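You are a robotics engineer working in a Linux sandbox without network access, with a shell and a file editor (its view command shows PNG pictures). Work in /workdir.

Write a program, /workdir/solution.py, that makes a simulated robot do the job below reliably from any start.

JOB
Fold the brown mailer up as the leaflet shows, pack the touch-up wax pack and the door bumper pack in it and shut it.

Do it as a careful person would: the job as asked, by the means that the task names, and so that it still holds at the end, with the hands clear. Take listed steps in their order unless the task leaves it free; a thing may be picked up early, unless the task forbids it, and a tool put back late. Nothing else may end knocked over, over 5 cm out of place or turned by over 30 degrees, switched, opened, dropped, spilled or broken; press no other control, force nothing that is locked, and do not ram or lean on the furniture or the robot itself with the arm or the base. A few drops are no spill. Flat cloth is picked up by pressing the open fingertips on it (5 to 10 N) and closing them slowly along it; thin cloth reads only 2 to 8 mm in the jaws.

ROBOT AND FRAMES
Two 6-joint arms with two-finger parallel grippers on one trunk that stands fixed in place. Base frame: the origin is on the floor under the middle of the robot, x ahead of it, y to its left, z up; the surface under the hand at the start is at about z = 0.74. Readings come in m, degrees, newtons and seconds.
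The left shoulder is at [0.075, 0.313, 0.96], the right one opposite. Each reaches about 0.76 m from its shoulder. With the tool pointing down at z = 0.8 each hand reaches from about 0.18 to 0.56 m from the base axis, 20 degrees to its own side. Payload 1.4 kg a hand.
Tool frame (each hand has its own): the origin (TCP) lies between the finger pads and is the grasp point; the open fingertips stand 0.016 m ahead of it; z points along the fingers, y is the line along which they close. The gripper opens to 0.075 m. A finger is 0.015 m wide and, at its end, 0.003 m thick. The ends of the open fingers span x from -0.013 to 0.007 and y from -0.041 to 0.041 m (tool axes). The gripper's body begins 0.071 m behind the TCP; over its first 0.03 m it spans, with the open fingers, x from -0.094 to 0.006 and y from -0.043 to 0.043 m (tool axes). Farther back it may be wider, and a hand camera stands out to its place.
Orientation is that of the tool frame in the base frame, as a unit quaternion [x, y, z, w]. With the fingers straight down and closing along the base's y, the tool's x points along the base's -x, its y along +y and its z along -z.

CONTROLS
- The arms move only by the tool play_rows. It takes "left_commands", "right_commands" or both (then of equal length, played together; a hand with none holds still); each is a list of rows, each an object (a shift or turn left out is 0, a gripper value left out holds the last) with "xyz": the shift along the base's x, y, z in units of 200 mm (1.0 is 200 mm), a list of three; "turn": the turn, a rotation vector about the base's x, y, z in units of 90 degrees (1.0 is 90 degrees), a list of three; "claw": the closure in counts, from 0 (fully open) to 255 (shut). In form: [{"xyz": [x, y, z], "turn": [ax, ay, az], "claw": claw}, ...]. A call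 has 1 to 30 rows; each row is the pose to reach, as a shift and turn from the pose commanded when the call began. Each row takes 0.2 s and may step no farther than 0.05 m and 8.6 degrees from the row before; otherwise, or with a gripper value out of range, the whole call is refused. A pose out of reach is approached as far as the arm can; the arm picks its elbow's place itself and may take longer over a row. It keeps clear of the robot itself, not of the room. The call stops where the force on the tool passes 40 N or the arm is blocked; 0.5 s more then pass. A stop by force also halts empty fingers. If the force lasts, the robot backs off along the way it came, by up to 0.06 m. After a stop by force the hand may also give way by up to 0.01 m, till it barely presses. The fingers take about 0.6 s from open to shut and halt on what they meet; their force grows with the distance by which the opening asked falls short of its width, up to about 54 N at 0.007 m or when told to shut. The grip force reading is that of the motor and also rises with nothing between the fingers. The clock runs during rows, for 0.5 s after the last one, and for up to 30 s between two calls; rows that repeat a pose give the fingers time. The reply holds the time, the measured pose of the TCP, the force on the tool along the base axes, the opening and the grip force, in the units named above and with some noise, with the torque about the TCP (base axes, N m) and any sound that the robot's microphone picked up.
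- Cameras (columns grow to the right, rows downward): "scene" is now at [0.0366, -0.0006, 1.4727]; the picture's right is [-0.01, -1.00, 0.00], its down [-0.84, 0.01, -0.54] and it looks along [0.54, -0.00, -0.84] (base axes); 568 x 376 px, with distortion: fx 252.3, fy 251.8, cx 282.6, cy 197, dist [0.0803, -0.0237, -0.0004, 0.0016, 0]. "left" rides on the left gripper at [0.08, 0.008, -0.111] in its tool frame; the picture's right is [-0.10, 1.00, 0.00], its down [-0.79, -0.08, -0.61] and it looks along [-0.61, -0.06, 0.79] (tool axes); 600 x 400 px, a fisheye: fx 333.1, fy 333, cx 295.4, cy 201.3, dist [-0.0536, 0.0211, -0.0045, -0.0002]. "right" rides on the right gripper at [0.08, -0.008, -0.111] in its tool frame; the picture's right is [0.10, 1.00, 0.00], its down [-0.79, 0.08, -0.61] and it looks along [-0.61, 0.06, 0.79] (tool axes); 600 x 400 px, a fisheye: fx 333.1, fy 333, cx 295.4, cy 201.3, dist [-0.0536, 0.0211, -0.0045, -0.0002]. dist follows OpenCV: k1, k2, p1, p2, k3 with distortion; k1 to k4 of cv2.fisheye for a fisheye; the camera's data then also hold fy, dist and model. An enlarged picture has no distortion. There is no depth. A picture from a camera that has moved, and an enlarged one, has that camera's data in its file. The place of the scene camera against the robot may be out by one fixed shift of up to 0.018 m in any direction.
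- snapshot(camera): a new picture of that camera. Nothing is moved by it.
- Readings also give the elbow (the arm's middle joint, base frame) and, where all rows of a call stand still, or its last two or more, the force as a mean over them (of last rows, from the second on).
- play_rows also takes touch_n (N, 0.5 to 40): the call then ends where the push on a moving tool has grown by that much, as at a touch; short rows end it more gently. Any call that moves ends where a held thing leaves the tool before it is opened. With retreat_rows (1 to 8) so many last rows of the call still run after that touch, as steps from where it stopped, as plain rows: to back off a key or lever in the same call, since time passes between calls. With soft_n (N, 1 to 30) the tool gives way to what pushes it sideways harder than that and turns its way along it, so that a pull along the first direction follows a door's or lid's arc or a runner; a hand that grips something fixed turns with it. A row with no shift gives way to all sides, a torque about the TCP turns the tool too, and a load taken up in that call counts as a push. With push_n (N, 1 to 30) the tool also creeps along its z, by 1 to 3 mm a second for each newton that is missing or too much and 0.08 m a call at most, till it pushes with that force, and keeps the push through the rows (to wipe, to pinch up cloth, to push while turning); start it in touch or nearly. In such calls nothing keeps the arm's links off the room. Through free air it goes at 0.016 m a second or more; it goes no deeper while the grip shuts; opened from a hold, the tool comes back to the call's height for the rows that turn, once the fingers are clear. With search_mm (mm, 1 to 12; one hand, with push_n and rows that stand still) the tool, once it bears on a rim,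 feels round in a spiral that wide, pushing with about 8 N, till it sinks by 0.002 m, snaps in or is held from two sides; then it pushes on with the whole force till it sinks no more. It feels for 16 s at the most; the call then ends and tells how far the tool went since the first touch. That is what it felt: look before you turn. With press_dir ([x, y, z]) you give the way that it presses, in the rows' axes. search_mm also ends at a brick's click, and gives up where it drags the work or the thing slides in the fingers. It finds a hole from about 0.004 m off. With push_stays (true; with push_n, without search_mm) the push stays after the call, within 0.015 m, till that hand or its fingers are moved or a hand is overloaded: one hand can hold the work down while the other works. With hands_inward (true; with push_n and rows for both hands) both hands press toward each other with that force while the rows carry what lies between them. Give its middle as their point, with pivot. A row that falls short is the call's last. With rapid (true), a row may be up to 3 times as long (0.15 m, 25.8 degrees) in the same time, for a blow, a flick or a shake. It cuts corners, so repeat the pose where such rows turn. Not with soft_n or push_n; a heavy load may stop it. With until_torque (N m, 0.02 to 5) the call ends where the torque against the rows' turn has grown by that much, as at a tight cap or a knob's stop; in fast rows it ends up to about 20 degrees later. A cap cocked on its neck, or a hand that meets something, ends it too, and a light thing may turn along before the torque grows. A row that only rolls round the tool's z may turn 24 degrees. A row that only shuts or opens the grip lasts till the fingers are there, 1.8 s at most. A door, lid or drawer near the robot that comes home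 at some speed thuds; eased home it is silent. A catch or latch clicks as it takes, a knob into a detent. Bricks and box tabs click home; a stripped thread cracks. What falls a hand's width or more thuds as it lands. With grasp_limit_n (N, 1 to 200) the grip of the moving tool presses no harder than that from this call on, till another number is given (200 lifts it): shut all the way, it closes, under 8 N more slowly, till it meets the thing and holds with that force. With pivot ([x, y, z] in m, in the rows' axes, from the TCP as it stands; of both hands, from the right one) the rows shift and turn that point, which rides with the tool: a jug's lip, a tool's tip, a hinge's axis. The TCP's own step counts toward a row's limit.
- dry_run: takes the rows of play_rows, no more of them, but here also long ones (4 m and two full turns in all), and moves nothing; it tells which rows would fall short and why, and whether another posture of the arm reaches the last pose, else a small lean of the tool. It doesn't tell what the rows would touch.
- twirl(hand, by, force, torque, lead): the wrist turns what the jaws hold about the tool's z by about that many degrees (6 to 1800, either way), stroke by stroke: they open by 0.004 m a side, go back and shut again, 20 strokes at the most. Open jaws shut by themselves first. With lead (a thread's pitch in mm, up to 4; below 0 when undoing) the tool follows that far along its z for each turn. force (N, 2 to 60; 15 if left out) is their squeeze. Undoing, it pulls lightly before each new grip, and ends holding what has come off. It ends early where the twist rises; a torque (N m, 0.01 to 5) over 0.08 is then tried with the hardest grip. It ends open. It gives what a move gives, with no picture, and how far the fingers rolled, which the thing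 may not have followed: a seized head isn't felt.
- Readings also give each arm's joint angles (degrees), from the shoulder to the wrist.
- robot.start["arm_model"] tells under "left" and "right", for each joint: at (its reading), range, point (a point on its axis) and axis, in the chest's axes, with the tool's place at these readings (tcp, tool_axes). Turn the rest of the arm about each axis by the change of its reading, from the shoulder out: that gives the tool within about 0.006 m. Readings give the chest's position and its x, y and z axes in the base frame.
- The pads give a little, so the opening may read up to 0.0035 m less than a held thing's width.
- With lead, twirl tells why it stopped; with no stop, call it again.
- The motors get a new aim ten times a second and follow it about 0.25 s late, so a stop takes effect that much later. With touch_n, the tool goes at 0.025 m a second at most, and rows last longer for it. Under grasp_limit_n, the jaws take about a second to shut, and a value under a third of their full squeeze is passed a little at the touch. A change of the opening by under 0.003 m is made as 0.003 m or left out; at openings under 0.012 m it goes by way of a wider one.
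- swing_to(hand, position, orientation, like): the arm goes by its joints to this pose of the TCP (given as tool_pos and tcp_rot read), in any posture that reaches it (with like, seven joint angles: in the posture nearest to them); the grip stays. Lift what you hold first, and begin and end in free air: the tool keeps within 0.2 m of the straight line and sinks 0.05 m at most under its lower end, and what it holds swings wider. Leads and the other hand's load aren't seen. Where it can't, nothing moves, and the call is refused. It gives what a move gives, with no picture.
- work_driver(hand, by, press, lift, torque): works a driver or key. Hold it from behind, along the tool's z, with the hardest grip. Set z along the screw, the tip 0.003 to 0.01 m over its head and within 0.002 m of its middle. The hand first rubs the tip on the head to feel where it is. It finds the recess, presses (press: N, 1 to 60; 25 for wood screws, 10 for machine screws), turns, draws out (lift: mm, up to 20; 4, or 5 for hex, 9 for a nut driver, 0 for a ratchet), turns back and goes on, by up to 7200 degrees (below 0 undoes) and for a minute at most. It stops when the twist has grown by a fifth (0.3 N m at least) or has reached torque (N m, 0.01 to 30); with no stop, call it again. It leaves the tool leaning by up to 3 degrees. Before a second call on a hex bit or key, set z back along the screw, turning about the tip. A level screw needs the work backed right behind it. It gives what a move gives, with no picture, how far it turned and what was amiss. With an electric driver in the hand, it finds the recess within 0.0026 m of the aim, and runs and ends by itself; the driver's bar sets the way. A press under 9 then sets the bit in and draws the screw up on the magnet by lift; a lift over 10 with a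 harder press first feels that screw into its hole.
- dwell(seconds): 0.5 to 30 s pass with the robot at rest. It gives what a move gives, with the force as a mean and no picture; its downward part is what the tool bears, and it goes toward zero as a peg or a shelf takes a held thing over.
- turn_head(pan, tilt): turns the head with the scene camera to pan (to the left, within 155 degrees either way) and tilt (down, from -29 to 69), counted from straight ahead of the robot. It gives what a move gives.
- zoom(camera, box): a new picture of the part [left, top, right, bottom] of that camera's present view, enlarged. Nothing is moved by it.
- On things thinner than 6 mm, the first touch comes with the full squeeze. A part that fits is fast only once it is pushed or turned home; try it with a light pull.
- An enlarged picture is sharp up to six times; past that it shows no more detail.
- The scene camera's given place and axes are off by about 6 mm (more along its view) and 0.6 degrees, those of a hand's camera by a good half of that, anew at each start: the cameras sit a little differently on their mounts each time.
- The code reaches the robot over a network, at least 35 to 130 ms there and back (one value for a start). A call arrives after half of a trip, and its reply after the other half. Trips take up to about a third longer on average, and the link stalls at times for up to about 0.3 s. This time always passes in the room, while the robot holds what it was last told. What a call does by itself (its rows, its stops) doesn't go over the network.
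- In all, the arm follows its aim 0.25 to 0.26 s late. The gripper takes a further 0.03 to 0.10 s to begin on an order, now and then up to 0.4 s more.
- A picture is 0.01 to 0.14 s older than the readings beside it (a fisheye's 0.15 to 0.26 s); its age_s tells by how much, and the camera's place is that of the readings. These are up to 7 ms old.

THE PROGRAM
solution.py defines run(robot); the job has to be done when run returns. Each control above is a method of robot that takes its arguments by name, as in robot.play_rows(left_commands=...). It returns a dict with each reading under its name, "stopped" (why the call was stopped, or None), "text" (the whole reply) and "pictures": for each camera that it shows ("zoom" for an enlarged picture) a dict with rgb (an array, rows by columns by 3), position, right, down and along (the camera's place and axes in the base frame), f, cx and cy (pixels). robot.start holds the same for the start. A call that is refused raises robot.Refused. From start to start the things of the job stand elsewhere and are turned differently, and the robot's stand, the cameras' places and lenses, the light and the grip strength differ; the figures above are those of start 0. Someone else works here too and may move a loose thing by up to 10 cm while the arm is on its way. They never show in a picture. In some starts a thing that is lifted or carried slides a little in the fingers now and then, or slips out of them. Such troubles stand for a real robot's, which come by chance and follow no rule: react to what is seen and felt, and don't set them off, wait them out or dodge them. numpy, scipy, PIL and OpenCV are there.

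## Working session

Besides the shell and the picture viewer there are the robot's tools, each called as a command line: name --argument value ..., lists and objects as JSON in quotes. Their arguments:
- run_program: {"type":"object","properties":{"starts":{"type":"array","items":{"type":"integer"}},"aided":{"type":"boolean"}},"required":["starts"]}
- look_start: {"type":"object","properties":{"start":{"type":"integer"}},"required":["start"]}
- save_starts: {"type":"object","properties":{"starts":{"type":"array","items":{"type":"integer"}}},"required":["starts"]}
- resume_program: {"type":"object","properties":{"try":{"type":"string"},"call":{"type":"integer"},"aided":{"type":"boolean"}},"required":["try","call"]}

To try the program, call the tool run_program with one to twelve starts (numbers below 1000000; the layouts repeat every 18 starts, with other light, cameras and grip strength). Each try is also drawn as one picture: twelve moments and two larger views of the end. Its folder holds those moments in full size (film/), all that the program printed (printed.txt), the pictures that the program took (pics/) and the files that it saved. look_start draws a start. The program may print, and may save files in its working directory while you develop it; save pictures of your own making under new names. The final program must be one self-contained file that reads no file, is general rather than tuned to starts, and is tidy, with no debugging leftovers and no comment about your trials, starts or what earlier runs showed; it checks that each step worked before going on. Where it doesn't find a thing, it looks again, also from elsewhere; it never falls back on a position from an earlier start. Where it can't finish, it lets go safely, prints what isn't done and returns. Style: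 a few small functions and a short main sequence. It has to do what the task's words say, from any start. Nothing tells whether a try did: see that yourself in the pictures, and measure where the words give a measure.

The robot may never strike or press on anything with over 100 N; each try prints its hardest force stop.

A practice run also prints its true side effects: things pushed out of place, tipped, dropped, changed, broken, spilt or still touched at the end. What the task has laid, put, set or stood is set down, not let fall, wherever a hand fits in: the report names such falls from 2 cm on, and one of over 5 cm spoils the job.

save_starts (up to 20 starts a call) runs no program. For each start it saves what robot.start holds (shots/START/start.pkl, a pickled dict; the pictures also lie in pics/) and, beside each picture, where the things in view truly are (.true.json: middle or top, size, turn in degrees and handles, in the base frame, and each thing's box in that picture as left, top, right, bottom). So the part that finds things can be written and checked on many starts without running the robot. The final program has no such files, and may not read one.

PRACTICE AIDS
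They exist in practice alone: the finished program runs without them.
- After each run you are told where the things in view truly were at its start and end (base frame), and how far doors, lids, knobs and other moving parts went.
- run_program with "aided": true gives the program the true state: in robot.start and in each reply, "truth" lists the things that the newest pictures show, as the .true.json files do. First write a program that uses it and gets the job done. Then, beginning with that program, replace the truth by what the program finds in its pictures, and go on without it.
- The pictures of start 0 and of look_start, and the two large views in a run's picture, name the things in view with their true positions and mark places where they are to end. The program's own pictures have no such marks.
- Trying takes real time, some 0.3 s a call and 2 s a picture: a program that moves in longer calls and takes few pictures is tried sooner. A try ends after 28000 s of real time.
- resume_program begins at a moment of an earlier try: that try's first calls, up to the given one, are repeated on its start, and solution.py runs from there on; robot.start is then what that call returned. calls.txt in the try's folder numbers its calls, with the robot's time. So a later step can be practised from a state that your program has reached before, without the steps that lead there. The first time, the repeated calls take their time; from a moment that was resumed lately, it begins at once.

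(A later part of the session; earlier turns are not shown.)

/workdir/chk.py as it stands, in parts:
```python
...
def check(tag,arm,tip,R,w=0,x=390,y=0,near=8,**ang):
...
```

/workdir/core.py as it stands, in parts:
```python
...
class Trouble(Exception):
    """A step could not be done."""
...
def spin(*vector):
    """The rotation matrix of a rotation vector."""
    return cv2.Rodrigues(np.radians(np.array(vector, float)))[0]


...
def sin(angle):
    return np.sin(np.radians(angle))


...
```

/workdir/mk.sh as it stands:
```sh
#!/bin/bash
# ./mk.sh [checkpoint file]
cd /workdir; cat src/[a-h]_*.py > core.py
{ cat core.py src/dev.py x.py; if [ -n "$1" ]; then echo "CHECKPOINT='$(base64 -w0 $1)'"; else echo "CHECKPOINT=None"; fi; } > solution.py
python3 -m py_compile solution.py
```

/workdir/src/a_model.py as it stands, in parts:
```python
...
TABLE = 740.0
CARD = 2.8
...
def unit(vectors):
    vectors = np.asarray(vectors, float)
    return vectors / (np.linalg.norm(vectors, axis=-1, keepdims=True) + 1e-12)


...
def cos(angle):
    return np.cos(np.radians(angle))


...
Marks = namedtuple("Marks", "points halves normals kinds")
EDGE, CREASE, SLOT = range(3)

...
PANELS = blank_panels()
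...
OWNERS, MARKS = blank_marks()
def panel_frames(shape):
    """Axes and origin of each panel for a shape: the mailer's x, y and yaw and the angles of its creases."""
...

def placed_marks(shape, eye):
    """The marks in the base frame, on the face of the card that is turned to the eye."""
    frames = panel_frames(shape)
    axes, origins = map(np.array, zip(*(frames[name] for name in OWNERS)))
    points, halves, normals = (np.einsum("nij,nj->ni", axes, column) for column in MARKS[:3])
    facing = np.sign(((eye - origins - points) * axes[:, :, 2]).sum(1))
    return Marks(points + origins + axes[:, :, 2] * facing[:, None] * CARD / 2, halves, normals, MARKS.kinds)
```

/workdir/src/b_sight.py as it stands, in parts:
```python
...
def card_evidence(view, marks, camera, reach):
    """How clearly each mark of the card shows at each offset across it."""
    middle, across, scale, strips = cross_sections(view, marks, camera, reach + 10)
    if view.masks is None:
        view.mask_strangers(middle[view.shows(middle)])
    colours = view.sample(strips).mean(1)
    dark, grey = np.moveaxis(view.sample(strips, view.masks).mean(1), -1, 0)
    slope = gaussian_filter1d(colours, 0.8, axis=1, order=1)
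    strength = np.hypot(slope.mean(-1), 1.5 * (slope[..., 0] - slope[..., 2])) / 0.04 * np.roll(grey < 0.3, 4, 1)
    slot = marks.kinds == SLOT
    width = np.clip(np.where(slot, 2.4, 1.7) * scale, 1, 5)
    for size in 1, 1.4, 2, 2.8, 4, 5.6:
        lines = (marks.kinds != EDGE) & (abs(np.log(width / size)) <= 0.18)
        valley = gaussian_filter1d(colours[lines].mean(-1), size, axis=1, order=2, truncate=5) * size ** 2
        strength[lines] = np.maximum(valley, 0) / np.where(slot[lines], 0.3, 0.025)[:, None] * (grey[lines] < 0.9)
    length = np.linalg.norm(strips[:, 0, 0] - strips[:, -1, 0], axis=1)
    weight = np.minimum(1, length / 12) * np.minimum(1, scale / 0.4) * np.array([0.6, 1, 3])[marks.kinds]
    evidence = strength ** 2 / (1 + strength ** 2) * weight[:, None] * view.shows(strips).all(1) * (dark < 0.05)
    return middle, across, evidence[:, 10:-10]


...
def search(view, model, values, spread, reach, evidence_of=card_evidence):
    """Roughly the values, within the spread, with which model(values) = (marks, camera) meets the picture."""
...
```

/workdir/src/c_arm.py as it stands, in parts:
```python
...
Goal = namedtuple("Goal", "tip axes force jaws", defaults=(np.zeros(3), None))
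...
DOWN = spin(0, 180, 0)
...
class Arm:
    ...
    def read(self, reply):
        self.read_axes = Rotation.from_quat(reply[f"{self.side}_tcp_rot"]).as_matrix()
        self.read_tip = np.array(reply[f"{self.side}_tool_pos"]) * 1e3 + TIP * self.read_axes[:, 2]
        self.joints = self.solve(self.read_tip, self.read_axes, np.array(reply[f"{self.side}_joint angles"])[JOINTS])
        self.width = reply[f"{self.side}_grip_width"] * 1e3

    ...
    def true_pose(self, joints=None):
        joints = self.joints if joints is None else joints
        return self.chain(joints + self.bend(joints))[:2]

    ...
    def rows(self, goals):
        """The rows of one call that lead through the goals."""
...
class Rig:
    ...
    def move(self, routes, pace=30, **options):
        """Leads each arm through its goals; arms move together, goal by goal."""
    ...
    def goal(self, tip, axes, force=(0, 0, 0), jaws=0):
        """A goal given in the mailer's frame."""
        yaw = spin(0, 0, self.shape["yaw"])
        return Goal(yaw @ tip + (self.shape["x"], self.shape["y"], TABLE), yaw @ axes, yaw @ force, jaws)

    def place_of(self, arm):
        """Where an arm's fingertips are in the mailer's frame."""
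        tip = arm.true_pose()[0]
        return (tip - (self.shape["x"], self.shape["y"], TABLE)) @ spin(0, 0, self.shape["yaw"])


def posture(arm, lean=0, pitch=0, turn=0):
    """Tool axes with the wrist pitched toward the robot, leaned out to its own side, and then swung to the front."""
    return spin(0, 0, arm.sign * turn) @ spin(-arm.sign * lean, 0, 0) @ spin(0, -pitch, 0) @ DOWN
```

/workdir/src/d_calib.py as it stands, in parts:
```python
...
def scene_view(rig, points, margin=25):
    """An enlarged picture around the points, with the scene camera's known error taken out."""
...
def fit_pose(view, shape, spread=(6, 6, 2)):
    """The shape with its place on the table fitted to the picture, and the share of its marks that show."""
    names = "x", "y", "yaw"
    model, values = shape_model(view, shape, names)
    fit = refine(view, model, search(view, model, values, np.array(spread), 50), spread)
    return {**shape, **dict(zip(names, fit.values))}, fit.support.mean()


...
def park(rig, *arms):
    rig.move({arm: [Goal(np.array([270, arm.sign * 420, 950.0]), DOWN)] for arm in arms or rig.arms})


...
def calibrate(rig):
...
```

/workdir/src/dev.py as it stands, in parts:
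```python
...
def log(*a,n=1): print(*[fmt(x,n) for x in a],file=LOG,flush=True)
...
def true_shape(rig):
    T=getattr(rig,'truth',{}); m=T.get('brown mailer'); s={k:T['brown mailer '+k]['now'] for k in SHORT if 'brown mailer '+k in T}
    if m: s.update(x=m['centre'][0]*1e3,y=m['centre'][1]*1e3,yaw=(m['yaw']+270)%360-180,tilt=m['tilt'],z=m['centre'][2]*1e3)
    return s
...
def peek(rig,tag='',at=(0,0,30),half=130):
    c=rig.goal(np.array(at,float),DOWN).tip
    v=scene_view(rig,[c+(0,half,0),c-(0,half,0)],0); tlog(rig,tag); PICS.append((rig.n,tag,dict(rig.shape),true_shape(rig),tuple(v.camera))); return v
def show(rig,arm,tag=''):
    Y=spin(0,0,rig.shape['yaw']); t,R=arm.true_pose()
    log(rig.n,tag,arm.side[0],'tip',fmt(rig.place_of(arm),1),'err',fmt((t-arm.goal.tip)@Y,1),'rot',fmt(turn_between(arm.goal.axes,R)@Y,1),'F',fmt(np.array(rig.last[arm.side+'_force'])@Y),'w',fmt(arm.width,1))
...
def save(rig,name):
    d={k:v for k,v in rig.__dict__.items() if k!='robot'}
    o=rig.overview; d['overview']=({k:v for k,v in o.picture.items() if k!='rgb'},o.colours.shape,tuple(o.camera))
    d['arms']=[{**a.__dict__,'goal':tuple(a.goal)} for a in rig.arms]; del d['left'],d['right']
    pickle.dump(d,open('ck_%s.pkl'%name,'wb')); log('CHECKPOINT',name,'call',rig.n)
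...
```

```bash
cd /workdir; python3 - <<'E'
p='/workdir/src/a_model.py'; s=open(p).read()
s=s.replace("EDGE, CREASE, SLOT = range(3)","EDGE, CREASE, SLOT, HIDDEN = range(4)")
a=s.index("def placed_marks")
s=s[:a]+'''def hidden_points(frames, points, eye):
    """Which of the points lie behind a panel, seen from the eye."""
    hidden = np.zeros(len(points), bool)
    for name, (axes, origin) in frames.items():
        local, seer, corners = (points - origin) @ axes, (eye - origin) @ axes, PANELS[name].outline
        crossing = local + (seer - local) * local[:, 2:] / (local[:, 2:] - seer[2])
        sides, rays = np.roll(corners, -1, 0) - corners, crossing[:, None, :2] - corners
        turns = sides[:, 0] * rays[..., 1] - sides[:, 1] * rays[..., 0]
        hidden |= (local[:, 2] * np.sign(seer[2]) < -CARD) & ((turns > 0).all(1) | (turns < 0).all(1))
    return hidden


def placed_marks(shape, eye):
    """The marks in the base frame, on the face of the card that is turned to the eye."""
    frames = panel_frames(shape)
    axes, origins = map(np.array, zip(*(frames[name] for name in OWNERS)))
    points, halves, normals = (np.einsum("nij,nj->ni", axes, column) for column in MARKS[:3])
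    facing = np.sign(((eye - origins - points) * axes[:, :, 2]).sum(1))
    points = points + origins + axes[:, :, 2] * facing[:, None] * CARD / 2
    folded = np.array([shape.get(name, 0) > 25 for name in OWNERS]) & (MARKS.kinds == CREASE)
    kinds = np.where(folded | hidden_points(frames, points, eye), HIDDEN, MARKS.kinds)
    return Marks(points, halves, normals, kinds)
'''
open(p,'w').write(s)
p='/workdir/src/b_sight.py'; s=open(p).read()
s=s.replace("np.array([0.6, 1, 3])[marks.kinds]","np.array([0.6, 1, 3, 0])[marks.kinds]")
open(p,'w').write(s)
E
cat > src/e_steps.py <<'E'


# ---------------------------------------------------------------- moving and holding the mailer

def locate(rig, spread=(6, 6, 2)):
    """Looks where the mailer lies now."""
    view = scene_view(rig, placed_marks(rig.shape, rig.overview.camera.origin).points)
    rig.shape, support = fit_pose(view, rig.shape, spread)
    return support


def slide(rig, **target):
    """Presses a fingertip on either side of the mailer and slides it to the target x, y and yaw."""
    start, target = dict(rig.shape), {**rig.shape, **target}
    u = min((-85, -30, 0, 30), key=lambda u: abs(start["x"] + u * cos(start["yaw"]) - 370))
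    spots = {arm: np.array([u, arm.sign * 115, CARD]) for arm in rig.arms}
    axes = {arm: posture(arm, 15, 0, -10) for arm in rig.arms}

    def pressing(arm, rise=0, force=(0, 0, -8)):
        return rig.goal(spots[arm] + (0, 0, rise), DOWN)._replace(axes=axes[arm], force=np.array(force, float))
    rig.move({arm: [pressing(arm, 70, (0, 0, 0))] for arm in rig.arms})
    rig.move({arm: [pressing(arm, 10, (0, 0, 0)), pressing(arm)] for arm in rig.arms}, 8)
    for part in np.linspace(0, 1, 6)[1:]:
        rig.shape.update({name: start[name] + part * (target[name] - start[name]) for name in ("x", "y", "yaw")})
        for _ in range(1 if part < 1 else 4):
            routes = {}
            for arm in rig.arms:
                lag = (pressing(arm).tip - arm.true_pose()[0]) * (1, 1, 0)
                routes[arm] = [pressing(arm, force=unit(lag) * 6 * min(1, np.linalg.norm(lag) / 4) + (0, 0, -8))]
            rig.move(routes, 6)
            for arm in rig.arms: show(rig, arm, 'slide')
    rig.move({arm: [arm.goal._replace(tip=arm.true_pose()[0] + (0, 0, rise), force=np.array([0, 0, push]))
                    for rise, push in ((0, -6), (0, 0), (30, 0))] for arm in rig.arms}, 10)
    park(rig)
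    return locate(rig, (12, 12, 4))
E
cat > x.py <<'E'
def start(rig):
    t=time.process_time(); support,trust,fit,shots,mounts=calibrate(rig)
    log('support',support,'trust',np.sort(trust)[:6],'scene',fit.values,fit.support.mean(),'cpu',time.process_time()-t,n=2)
    peek(rig,'cal',(60,0,0),300); log('shape',list(rig.shape.values())); rig.anchor=(true_shape(rig),dict(rig.shape))
    pickle.dump([(a.side,q,v.picture) for a,q,v in shots],open('shots.pkl','wb')); save(rig,'cal')
def reachx(rig,arm,y,h,R,tag):
    goals=[Goal(np.array([x,y,TABLE+h]),R) for x in range(400,110,-10)]
    keep=dict(arm.__dict__); rows=arm.rows(goals); arm.__dict__.update(keep)
    t=rig.robot.dry_run(**{arm.side+'_commands':rows})['text']; rig.n+=1
    import re; m=re.search(r'row (\d+): ([^;]*)',t); log(tag,(410-10*int(m[1]),m[2]) if m else t[:100])
def experiment(rig):
    start(rig); a=rig.right
    for l,p,t,y in ((0,0,0,-60),(25,30,0,-45),(0,0,-90,-60),(45,0,0,-150),(50,0,30,-120),(25,0,90,-40),(10,0,70,-40),(25,0,60,-40),(0,20,0,-90),(0,-20,-90,-40)):
        reachx(rig,a,y,0,posture(a,l,p,t),str((l,p,t,y)))
    log('support',slide(rig,x=390,y=0,yaw=0),list(rig.shape.values()),n=2); peek(rig,'slid',(60,0,0),300); save(rig,'slid')
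E
./mk.sh
```

```text
(no output)
```

run_program --starts '[11]' --aided true

```text
start 11: the program ran to its end; ended at 76 s after 64 calls; force stops 0; side effects: none; picture: runs/012_start11/film.png
truly, at the start (base frame, m): brown mailer middle [0.404, -0.057, 0.741], turned -54.0 degrees; touch-up wax pack middle [0.473, 0.249, 0.749], turned 162.0 degrees; brown mailer inside top [0.407, -0.055, 0.743], turned -54.0 degrees; door bumper pack middle [0.513, -0.408, 0.749], turned 157.0 degrees; black bar pull middle [0.531, 0.65, 0.825], turned -95.0 degrees; cabinet hinge carton middle [0.37, 0.73, 0.832], turned 180.0 degrees; brown mailer right front ear middle [0.402, -0.201, 0.741], turned to -0.0 degrees (shut 90.0, open 0.0); brown mailer left lid wing middle [0.482, 0.131, 0.741], turned to 0.0 degrees (shut 90.0, open 0.0); brown mailer left inner wall middle [0.289, 0.099, 0.741], turned to 0.0 degrees (shut 90.0, open 0.0)
truly, at the end (base frame, m): brown mailer middle [0.407, 0.0, 0.742], turned -78.0 degrees; touch-up wax pack middle [0.473, 0.249, 0.749], turned 162.0 degrees; brown mailer inside top [0.41, 0.001, 0.743], turned -78.0 degrees; door bumper pack middle [0.513, -0.408, 0.749], turned 157.0 degrees; brown mailer left inner wall middle [0.368, 0.191, 0.742], turned to -0.0 degrees (shut 90.0, open 0.0); brown mailer right inner wall middle [0.445, -0.19, 0.742], turned to 0.0 degrees (shut 90.0, open 0.0); cabinet hinge carton middle [0.37, 0.73, 0.832], turned 180.0 degrees; brown mailer right front ear middle [0.345, -0.13, 0.742], turned to 0.0 degrees (shut 90.0, open 0.0); brown mailer right wall top middle [0.438, -0.156, 0.742], turned to 0.1 degrees (shut 90.0, open 0.0); black bar pull middle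 [0.531, 0.65, 0.825], turned -95.0 degrees; brown mailer left wall top middle [0.375, 0.157, 0.742], turned to 0.2 degrees (shut 90.0, open 0.0); brown mailer right outer wall middle [0.431, -0.122, 0.742], turned to -0.0 degrees (shut 90.0, open 0.0); brown mailer left outer wall middle [0.382, 0.123, 0.742], turned to -0.0 degrees (shut 90.0, open 0.0); brown mailer left front ear middle [0.299, 0.096, 0.742], turned to 0.0 degrees (shut 90.0, open 0.0); brown mailer left back ear middle [0.468, 0.13, 0.742], turned to 0.0 degrees (shut 90.0, open 0.0); brown mailer right back ear middle [0.514, -0.095, 0.742], turned to 0.0 degrees (shut 90.0, open 0.0)
truly, parts that move: brown mailer right front ear turns from 90 (shut) to 0 (open) degrees: -0 at the start, -0 to -0 on the way, 0 at the end; brown mailer left lid wing turns from 90 (shut) to 0 (open) degrees: 0 at the start, 0 to 0 on the way, 0 at the end; brown mailer left inner wall turns from 90 (shut) to 0 (open) degrees: 0 at the start, 0 to 0 on the way, -0 at the end; brown mailer front wall turns from 90 (shut) to 0 (open) degrees: 0 at the start, 0 to 0 on the way, 0 at the end; brown mailer right inner wall turns from 90 (shut) to 0 (open) degrees: 0 at the start, 0 to 0 on the way, 0 at the end; brown mailer right wall top turns from 90 (shut) to 0 (open) degrees: 0 at the start, 0 to 0.1 on the way, 0.1 at the end; brown mailer right outer wall turns from 90 (shut) to 0 (open) degrees: -0 at the start, -0 to -0 on the way, -0 at the end; brown mailer left wall top turns from 90 (shut) to 0 (open) degrees: 0 at the start, 0 to 0.2 on the way, 0.2 at the end
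```

```bash
cd /workdir; cat l.sh; ./l.sh
```

```text
#!/bin/bash
cd /workdir; r=$(ls -d runs/* | sort -t/ -k2 -n | tail -1); cat $r/log.txt
support 0.26 trust 0.53 0.78 0.84 0.85 0.87 0.90 scene -17.31 -24.12 8.60 -0.13 0.00 -2.24 0.38 cpu 5.97
40 cal TRUE 404 -57 36  
shape 390.4 -69.9 33.9
CHECKPOINT cal call 40
(0, 0, 0, -60) 240 the arm would meet the robot's body
(25, 30, 0, -45) 310 the arm would meet the robot's body
(0, 0, -90, -60) 230 the arm would meet the robot's body
(45, 0, 0, -150) 250 the arm would meet the robot's body
(50, 0, 30, -120) 300 the arm would meet the robot's body
(25, 0, 90, -40) 400 joint 6 at its end (1 is at the shoulder)
(10, 0, 70, -40) 230 joint 6 at its end (1 is at the shoulder)
(25, 0, 60, -40) 280 the arm would meet the robot's body
(0, 20, 0, -90) 290 the arm would meet the robot's body
(0, -20, -90, -40) 230 the arm would meet the robot's body
53 slide l tip -27.0 117.3 4.0 err 3.0 2.3 1.2 rot 0.1 -0.8 -0.1 F -3 -4 9 w 0.0
53 slide r tip -32.6 -104.7 3.6 err -2.6 10.3 0.8 rot 1.8 0.6 0.0 F 4 -4 5 w 0.0
54 slide l tip -25.3 120.7 4.0 err 4.7 5.7 1.2 rot 0.9 -1.3 0.1 F -3 -3 8 w 0.0
54 slide r tip -44.9 -102.5 4.0 err -14.9 12.5 1.2 rot 2.9 3.2 -0.2 F 6 -3 6 w 0.0
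55 slide l tip -21.6 122.2 4.1 err 8.4 7.2 1.3 rot 1.3 -2.0 0.4 F -2 -3 5 w 0.0
55 slide r tip -23.0 -107.1 4.1 err 7.0 7.9 1.3 rot 1.7 -1.5 0.1 F 2 -3 9 w 0.0
56 slide l tip -23.7 122.0 3.8 err 6.3 7.0 1.0 rot 1.5 -1.4 0.1 F -4 -4 11 w 0.0
56 slide r tip -40.7 -109.0 3.9 err -10.7 6.0 1.1 rot 1.0 2.1 0.2 F 5 -1 6 w 0.0
57 slide l tip -23.8 122.7 3.4 err 6.2 7.7 0.6 rot 1.5 -1.3 0.1 F -6 -3 11 w 0.0
57 slide r tip -34.3 -109.5 4.6 err -4.3 5.5 1.8 rot 1.1 1.0 0.1 F 4 -4 6 w 0.0
58 slide l tip -35.5 111.6 4.8 err -5.5 -3.4 2.0 rot -1.1 1.2 -0.4 F 2 2 6 w 0.0
58 slide r tip -29.2 -121.9 3.3 err 0.8 -6.9 0.5 rot -1.6 -0.4 -0.1 F -0 5 7 w 0.0
59 slide l tip -29.1 116.2 3.4 err 0.9 1.2 0.6 rot -0.3 0.1 -0.1 F -7 -2 11 w 0.0
59 slide r tip -29.6 -107.1 4.3 err 0.4 7.9 1.5 rot 1.2 -0.7 0.2 F 2 -2 5 w 0.0
60 slide l tip -32.6 112.7 3.8 err -2.6 -2.3 1.0 rot -0.7 0.7 -0.4 F -2 3 9 w 0.0
60 slide r tip -31.5 -117.1 3.3 err -1.5 -2.1 0.5 rot -0.7 0.1 -0.0 F 1 5 8 w 0.0
support 0.37 395.28 -12.30 9.09
64 slid TRUE 407 0 12  
CHECKPOINT slid call 64
```

```bash
cd /workdir
python3 - <<'E'
p='/workdir/src/e_steps.py'; s=open(p).read()
a=s.index("def slide")
s=s[:a]+'''def on_table(shape, point):
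    return spin(0, 0, shape["yaw"]) @ point + (shape["x"], shape["y"], TABLE)


def sliding_spots(rig, target):
    """A spot on the card for each hand: far apart, and in easy reach before and after the slide."""
    def strain(arm, spot):
        places = [on_table(shape, spot) for shape in (rig.shape, target)]
        return max(max(0, 280 - x, np.hypot(x - 75, arm.sign * y - 305) - 500, -arm.sign * y) for x, y, _ in places)
    spots = [(0, 195), (0, 125), (30, 125)] + [(-88, 118), (88, 118), (185, 108)] * (rig.shape.get("back wall", 0) < 10)
    pairs = [(np.array([*a, CARD]), np.array([b[0], -b[1], CARD])) for a in spots for b in spots]
    best = max(pairs, key=lambda pair: np.linalg.norm(pair[0] - pair[1]) - 5 * sum(map(strain, rig.arms, pair)))
    return dict(zip(rig.arms, best))


def slide(rig, **target):
    """Presses a fingertip on either side of the mailer and slides it to the target x, y and yaw."""
    start, target = rig.shape, {**rig.shape, **target}
    stages = [{name: start[name] + part * (target[name] - start[name]) for name in ("x", "y", "yaw")}
              for part in np.linspace(0, 1, 7)]
    routes = {}
    for arm, spot in sliding_spots(rig, target).items():
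        tips, axes = [on_table(stage, spot) for stage in stages], posture(arm, 15, 0, -10)
        pulls = 4 * unit(np.gradient(tips, axis=0)) + (0, 0, -8)
        routes[arm] = [Goal(tips[0] + (0, 0, rise), axes, jaws=0) for rise in (70, 10)]
        routes[arm] += [Goal(tip, axes, pull) for tip, pull in zip(tips[:1] + tips, [np.array([0, 0, -8]), *pulls])]
    rig.move({arm: route[:1] for arm, route in routes.items()})
    rig.move({arm: route[1:] for arm, route in routes.items()}, 7)
    rig.shape = target
    for arm in rig.arms: show(rig, arm, 'slid')
    let_go(rig, *rig.arms)
    park(rig)
    return locate(rig, (12, 12, 4))


def let_go(rig, *arms):
    """Eases the fingertips' push off where they stand, and lifts them."""
    rig.move({arm: [Goal(arm.true_pose()[0] + (0, 0, rise), arm.goal.axes, np.array([0, 0, push]))
                    for rise, push in ((0, -5), (0, 0), (40, 0))] for arm in arms}, 12)


def hold(rig, arm, spot, axes, force=12):
    """Presses the card to the table with a fingertip."""
    rig.move({arm: [rig.goal((*spot, 90), axes)]})
    rig.move({arm: [rig.goal((*spot, 12), axes), rig.goal((*spot, CARD), axes), rig.goal((*spot, CARD), axes, (0, 0, -force))]}, 10)


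def panel_point(rig, name, u, v, under=0, **angles):
    """Where a point of the flat blank, or one that far under it, gets to in the mailer's frame at these angles."""
    shape = {**rig.shape, **{key.replace("_", " "): angle for key, angle in angles.items()}, "x": 0, "y": 0, "yaw": 0}
    axes, origin = panel_frames(shape)[name]
    return origin + axes @ (u, v, -under) - (0, 0, TABLE)
'''
open(p,'w').write(s)
E
cat > xc.py <<'E'
def start(rig):
    t=time.process_time(); support,trust,fit,shots,mounts=calibrate(rig)
    log('support',support,'trust',np.sort(trust)[:6],'scene',fit.values,fit.support.mean(),'cpu',time.process_time()-t,n=2)
    peek(rig,'cal',(60,0,0),300); log('shape',list(rig.shape.values())); rig.anchor=(true_shape(rig),dict(rig.shape))
    pickle.dump([(a.side,q,v.picture) for a,q,v in shots],open('shots.pkl','wb')); save(rig,'cal')
def go(rig,arm,tag,*goals,pace=6,at=None,half=110):
    rig.move({arm:list(goals)},pace); show(rig,arm,tag)
    if at is not None: peek(rig,tag,at,half)
E
sed -i 's#cat core.py src/dev.py x.py#cat core.py src/dev.py xc.py x.py#' mk.sh
cat > x.py <<'E'
def experiment(rig):
    L,R=rig.arms
    log('support',slide(rig,x=390,y=0,yaw=0),list(rig.shape.values()),n=2); peek(rig,'slid',(60,0,0),300); save(rig,'slid')
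    hold(rig,L,(0,60),posture(L,0,15,-90),15); show(rig,L,'hold')
    A=posture(R,25,0,30); at=(110,-80,30); G=rig.goal
    edge=np.array([150,-123.2,0]); out=np.array([-.58,-.81,0])
    rig.move({R:[G(edge+out*8+(0,0,70),A)]})
    go(rig,R,'land',G(edge+out*8+(0,0,10),A),G(edge+out*8,A,(0,0,-2)))
    go(rig,R,'push',G(edge+out*2,A,(0,1,-2)),G(edge+out*2+(0,0,.5),A,(1.5,5,-1)),pace=3,at=at)
    def arc(e,f): return G((149,-82.3-42.5*cos(e),.5+41*sin(e)),A,(1,f*cos(e),-f*sin(e)))
    go(rig,R,'e20',arc(5,5),arc(10,5),arc(20,4),pace=3,at=at)
    go(rig,R,'e50',arc(30,3),arc(40,1),arc(50,0),pace=4,at=at)
    B=posture(R,50,0,30)
    go(rig,R,'under',G((148,-103,12),B),G((146,-92,4),B),pace=4,at=at)
    def wall(a,r,v,under,*p): return G(panel_point(rig,'back wall',56.6+r,v,under,back_wall=a),posture(R,*p))
    go(rig,R,'a20',wall(10,90,-89,0,50,0,30),wall(20,90,-87,2,52,0,30),pace=4,at=at)
    go(rig,R,'a45',wall(32,88,-82,5,55,0,22),wall(45,85,-75,7,55,0,15),pace=5,at=at)
    go(rig,R,'a70',wall(58,80,-72,8,55,0,8),wall(70,75,-70,8,55,0,0),at=at)
    go(rig,R,'a85',wall(78,62,-70,9,55,0,0),wall(85,52,-70,8,55,0,0),at=at); save(rig,'a85')
E
./mk.sh runs/012_start11/ck_slid.pkl
```

```text
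(no output)
```

resume_program --try "012_start11" --call 64 --aided true

```text
start 11: the program ran to its end; ended at 123 s after 26 calls; force stops 0; side effects: care box is still touched; picture: runs/013_start11/film.png
truly, at the start (base frame, m): brown mailer middle [0.404, -0.057, 0.741], turned -54.0 degrees; touch-up wax pack middle [0.473, 0.249, 0.749], turned 162.0 degrees; brown mailer inside top [0.407, -0.055, 0.743], turned -54.0 degrees; door bumper pack middle [0.513, -0.408, 0.749], turned 157.0 degrees; black bar pull middle [0.531, 0.65, 0.825], turned -95.0 degrees; cabinet hinge carton middle [0.37, 0.73, 0.832], turned 180.0 degrees; brown mailer right front ear middle [0.402, -0.201, 0.741], turned to -0.0 degrees (shut 90.0, open 0.0); brown mailer left lid wing middle [0.482, 0.131, 0.741], turned to 0.0 degrees (shut 90.0, open 0.0); brown mailer left inner wall middle [0.289, 0.099, 0.741], turned to 0.0 degrees (shut 90.0, open 0.0)
truly, at the end (base frame, m): brown mailer middle [0.404, 0.01, 0.741], turned -85.0 degrees; touch-up wax pack middle [0.473, 0.249, 0.749], turned 162.0 degrees; brown mailer inside top [0.408, 0.01, 0.743], turned -85.0 degrees; door bumper pack middle [0.513, -0.408, 0.749], turned 157.0 degrees; brown mailer left outer wall middle [0.393, 0.134, 0.742], turned to 0.0 degrees (shut 90.0, open 0.0); brown mailer right back ear middle [0.5, -0.097, 0.742], turned to 0.0 degrees (shut 90.0, open 0.0); brown mailer right outer wall middle [0.415, -0.115, 0.742], turned to 0.0 degrees (shut 90.0, open 0.0); brown mailer left wall top middle [0.389, 0.169, 0.742], turned to -0.1 degrees (shut 90.0, open 0.0); brown mailer left back ear middle [0.48, 0.132, 0.742], turned to 0.0 degrees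 (shut 90.0, open 0.0); brown mailer left front ear middle [0.307, 0.117, 0.742], turned to 0.0 degrees (shut 90.0, open 0.0); brown mailer back wall middle [0.492, 0.018, 0.741], turned to -0.0 degrees (shut 90.0, open 0.0); brown mailer front wall middle [0.316, 0.002, 0.742], turned to 0.0 degrees (shut 90.0, open 0.0); brown mailer right wall top middle [0.418, -0.149, 0.742], turned to -0.0 degrees (shut 90.0, open 0.0); brown mailer right lid wing middle [0.587, -0.079, 0.741], turned to -0.0 degrees (shut 90.0, open 0.0); brown mailer left inner wall middle [0.386, 0.203, 0.742], turned to 0.1 degrees (shut 90.0, open 0.0); brown mailer right inner wall middle [0.421, -0.183, 0.742], turned to 0.0 degrees (shut 90.0, open 0.0)
truly, parts that move: brown mailer right front ear turns from 90 (shut) to 0 (open) degrees: -0 at the start, -0 to -0 on the way, 0 at the end; brown mailer left lid wing turns from 90 (shut) to 0 (open) degrees: 0 at the start, 0 to 0 on the way, 0 at the end; brown mailer left inner wall turns from 90 (shut) to 0 (open) degrees: 0 at the start, 0 to 0.1 on the way, 0.1 at the end; brown mailer front wall turns from 90 (shut) to 0 (open) degrees: 0 at the start, 0 to 0 on the way, 0 at the end; brown mailer right inner wall turns from 90 (shut) to 0 (open) degrees: 0 at the start, 0 to 0 on the way, 0 at the end; brown mailer right wall top turns from 90 (shut) to 0 (open) degrees: 0 at the start, 0 to 0.1 on the way, -0 at the end; brown mailer right outer wall turns from 90 (shut) to 0 (open) degrees: -0 at the start, -0 to -0 on the way, 0 at the end; brown mailer left wall top turns from 90 (shut) to 0 (open) degrees: 0 at the start, -0.1 to 0.2 on the way, -0.1 at the end
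```

```bash
cd /workdir; ./l.sh; python3 tools.py last 4 450
```

```text
66 slid l tip -0.4 197.9 3.4 err -0.4 2.9 0.6 rot 0.6 -0.0 -0.0 F -7 -1 8 w 0.0
66 slid r tip -6.4 -196.4 3.7 err -6.4 -1.4 0.9 rot -0.0 1.7 0.0 F 7 -1 7 w 0.0
support 0.38 391.63 -3.12 1.80
70 slid TRUE 402 9 4  
CHECKPOINT slid call 70
72 hold l tip -2.4 61.4 4.4 err -2.4 1.4 1.6 rot 0.3 -0.0 -0.3 F -1 0 17 w 0.0
74 land r tip 140.6 -129.4 -0.9 err -4.7 0.3 -0.9 rot -0.1 0.9 -0.1 F -3 -1 4 w 0.0
75 push r tip 149.2 -104.0 6.2 err 0.4 20.8 5.7 rot 2.2 -0.8 1.4 F -2 -1 -1 w 0.0
76 push TRUE 404 10 5  
77 e20 r tip 151.4 -101.7 14.6 err 2.4 20.6 0.1 rot 2.6 -0.9 1.3 F 3 -0 -2 w 0.0
78 e20 TRUE 404 10 5  
79 e50 r tip 154.8 -108.9 30.7 err 5.8 0.8 -1.2 rot -0.2 -0.8 -0.3 F 8 1 -1 w 0.0
80 e50 TRUE 404 10 5  
81 under r tip 146.6 -92.1 5.1 err 0.6 -0.1 1.1 rot -0.1 0.2 -0.1 F 1 -1 2 w 0.0
82 under TRUE 404 10 5  
83 a20 r tip 140.1 -87.0 25.7 err -1.7 -0.0 -4.6 rot -0.3 0.8 -0.2 F 3 0 -2 w 0.0
84 a20 TRUE 404 10 5  
85 a45 r tip 123.0 -75.1 57.6 err 1.4 -0.1 1.0 rot -0.1 -0.3 -0.1 F -6 -0 1 w 0.0
86 a45 TRUE 404 10 5  
87 a70 r tip 90.2 -70.4 69.4 err 0.4 -0.4 0.2 rot -0.0 -0.3 -0.2 F -7 0 1 w 0.0
88 a70 TRUE 404 10 5  
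89 a85 r tip 68.1 -70.2 49.1 err -1.0 -0.2 -3.4 rot -0.3 0.7 -0.1 F 8 -1 -3 w 0.0
90 a85 TRUE 404 10 5  
CHECKPOINT a85 call 90
runs/013_start11 11
```

View /workdir/tmp/a.png

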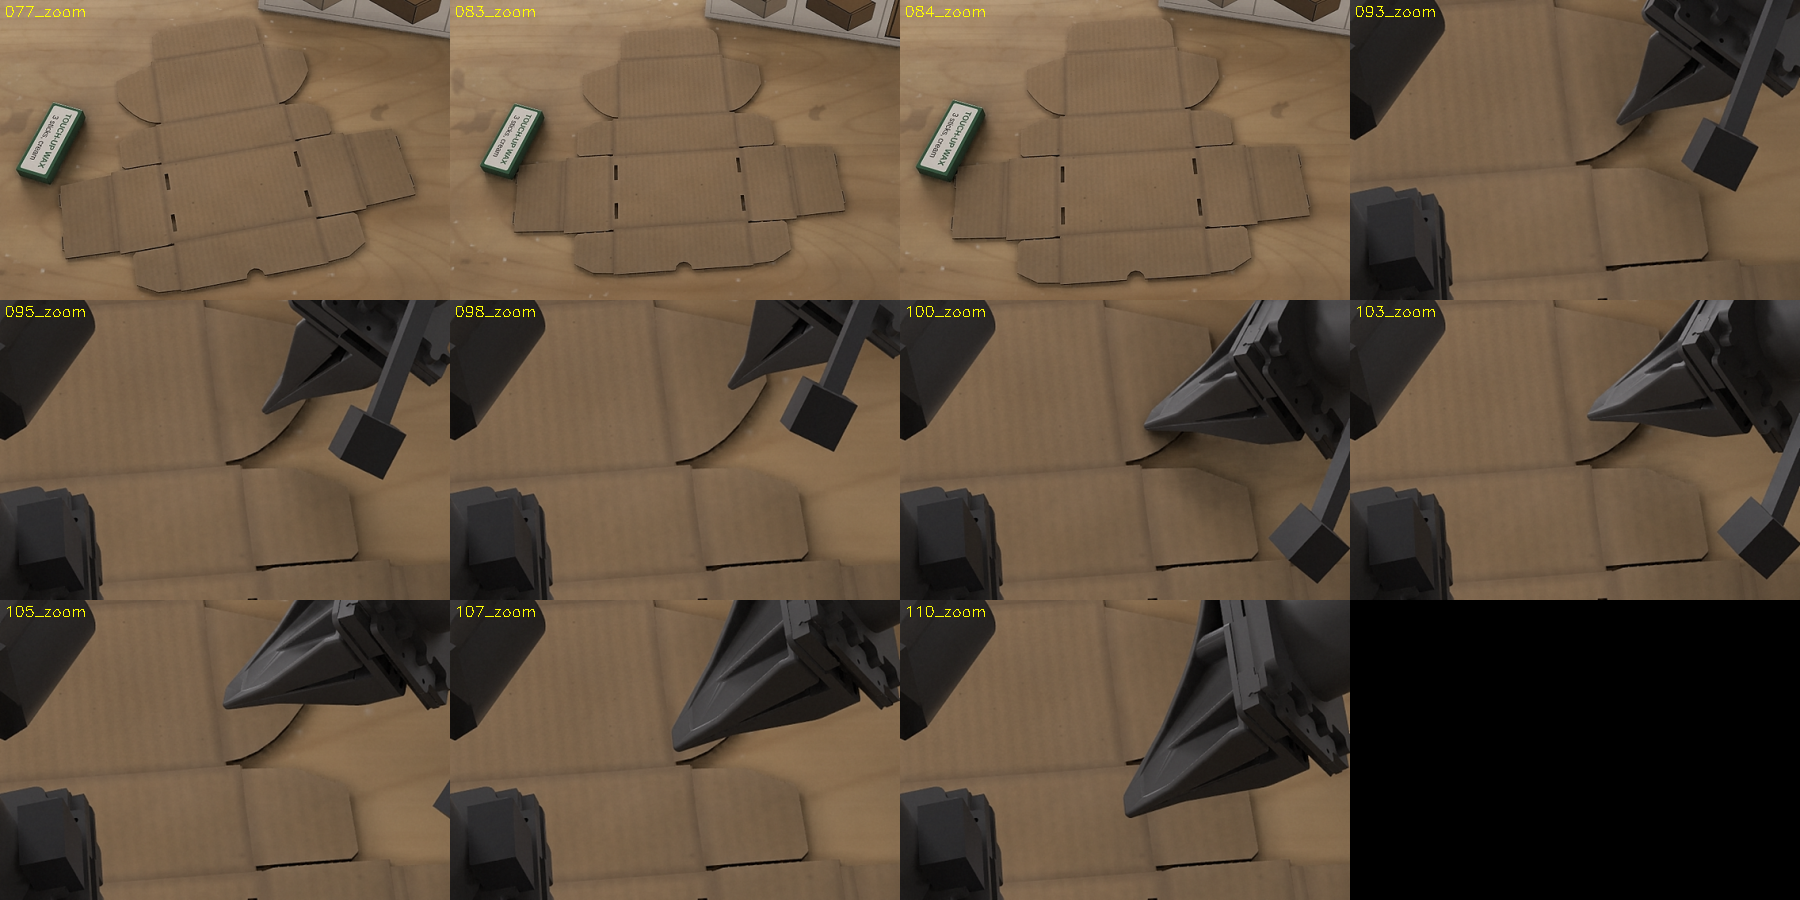

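```bash
cd /workdir; cat >> src/e_steps.py <<'E'


def pry(rig, arm, edge, inward, width, axes_at):
    """Sets the fingertips on the table against a flat flap's edge, and lifts that edge by friction to 45 degrees."""
    edge, inward, up = np.array([*edge, 0.0]), np.array([*inward, 0.0]), np.array([0, 0, 1.0])
    axes = axes_at(10)
    rig.move({arm: [rig.goal(edge - 9 * inward + 70 * up, axes)]})
    rig.move({arm: [rig.goal(edge - 9 * inward + 10 * up, axes), rig.goal(edge - 9 * inward, axes, -3 * up)]}, 8)
    table = rig.place_of(arm)[2]; show(rig, arm, 'land')
    rig.move({arm: [rig.goal(edge - 2 * inward + table * up, axes, 9 * inward - 3.5 * up)]}, 4)
    contact = rig.place_of(arm); show(rig, arm, 'push')
    if contact[2] - table > 2 or abs((contact - edge) @ inward + 2) > 6:
        raise Trouble("the fingertips missed a flap's edge")
    for part in ((4, 7, 10), (10, 6, 12), (20, 5, 18)), ((32, 3, 24), (45, 0, 30)):
        rig.move({arm: [rig.goal(contact + width * ((1 - cos(angle)) * inward + sin(angle) * up), axes_at(lean),
                                 force * (cos(angle) * inward - sin(angle) * up))
                        for angle, force, lean in part]}, 4)
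        show(rig, arm, 'pry'); peek(rig, 'pry', edge, 110)
E
cat > x.py <<'E'
def experiment(rig):
    L,R=rig.arms; at=(110,-80,30); G=rig.goal
    hold(rig,L,(160,50),posture(L,20,20,0),15); show(rig,L,'hold')
    pry(rig,R,(183,-135.7),(0,1),53.4,lambda l:posture(R,l,15))
    go(rig,R,'under',G((165,-108,28),posture(R,40,5,15)),G((150,-96,10),posture(R,50,0,25)),G((148,-92,5),posture(R,50,0,25)),pace=4,at=at)
    let_go(rig,L); hold(rig,L,(0,60),posture(L,0,15,-90),12); save(rig,'under')
    def wall(a,r,v,under,*p): return G(panel_point(rig,'back wall',56.6+r,v,under,back_wall=a),posture(R,*p))
    go(rig,R,'a20',wall(10,90,-89,0,50,0,25),wall(20,90,-87,2,52,0,25),pace=4,at=at)
    go(rig,R,'a45',wall(32,88,-82,5,55,0,22),wall(45,85,-75,7,55,0,15),pace=5,at=at)
    go(rig,R,'a70',wall(58,80,-72,8,55,0,8),wall(70,75,-70,8,55,0,0),at=at)
    go(rig,R,'a85',wall(78,62,-70,9,55,0,0),wall(85,52,-70,8,55,0,0),at=at); save(rig,'a85')
E
./mk.sh runs/013_start11/ck_slid.pkl; tail -2 runs/013_start11/calls.txt; grep -n zoom runs/013_start11/calls.txt | head -8
```

```text
89 122.7 s play_rows
90 122.8 s zoom
4:4 3.0 s zoom
5:5 4.1 s zoom
40:40 48.7 s zoom
63:63 75.9 s zoom
64:64 76.2 s zoom
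69:69 88.7 s zoom
70:70 89.0 s zoom
76:76 105.1 s zoom
```

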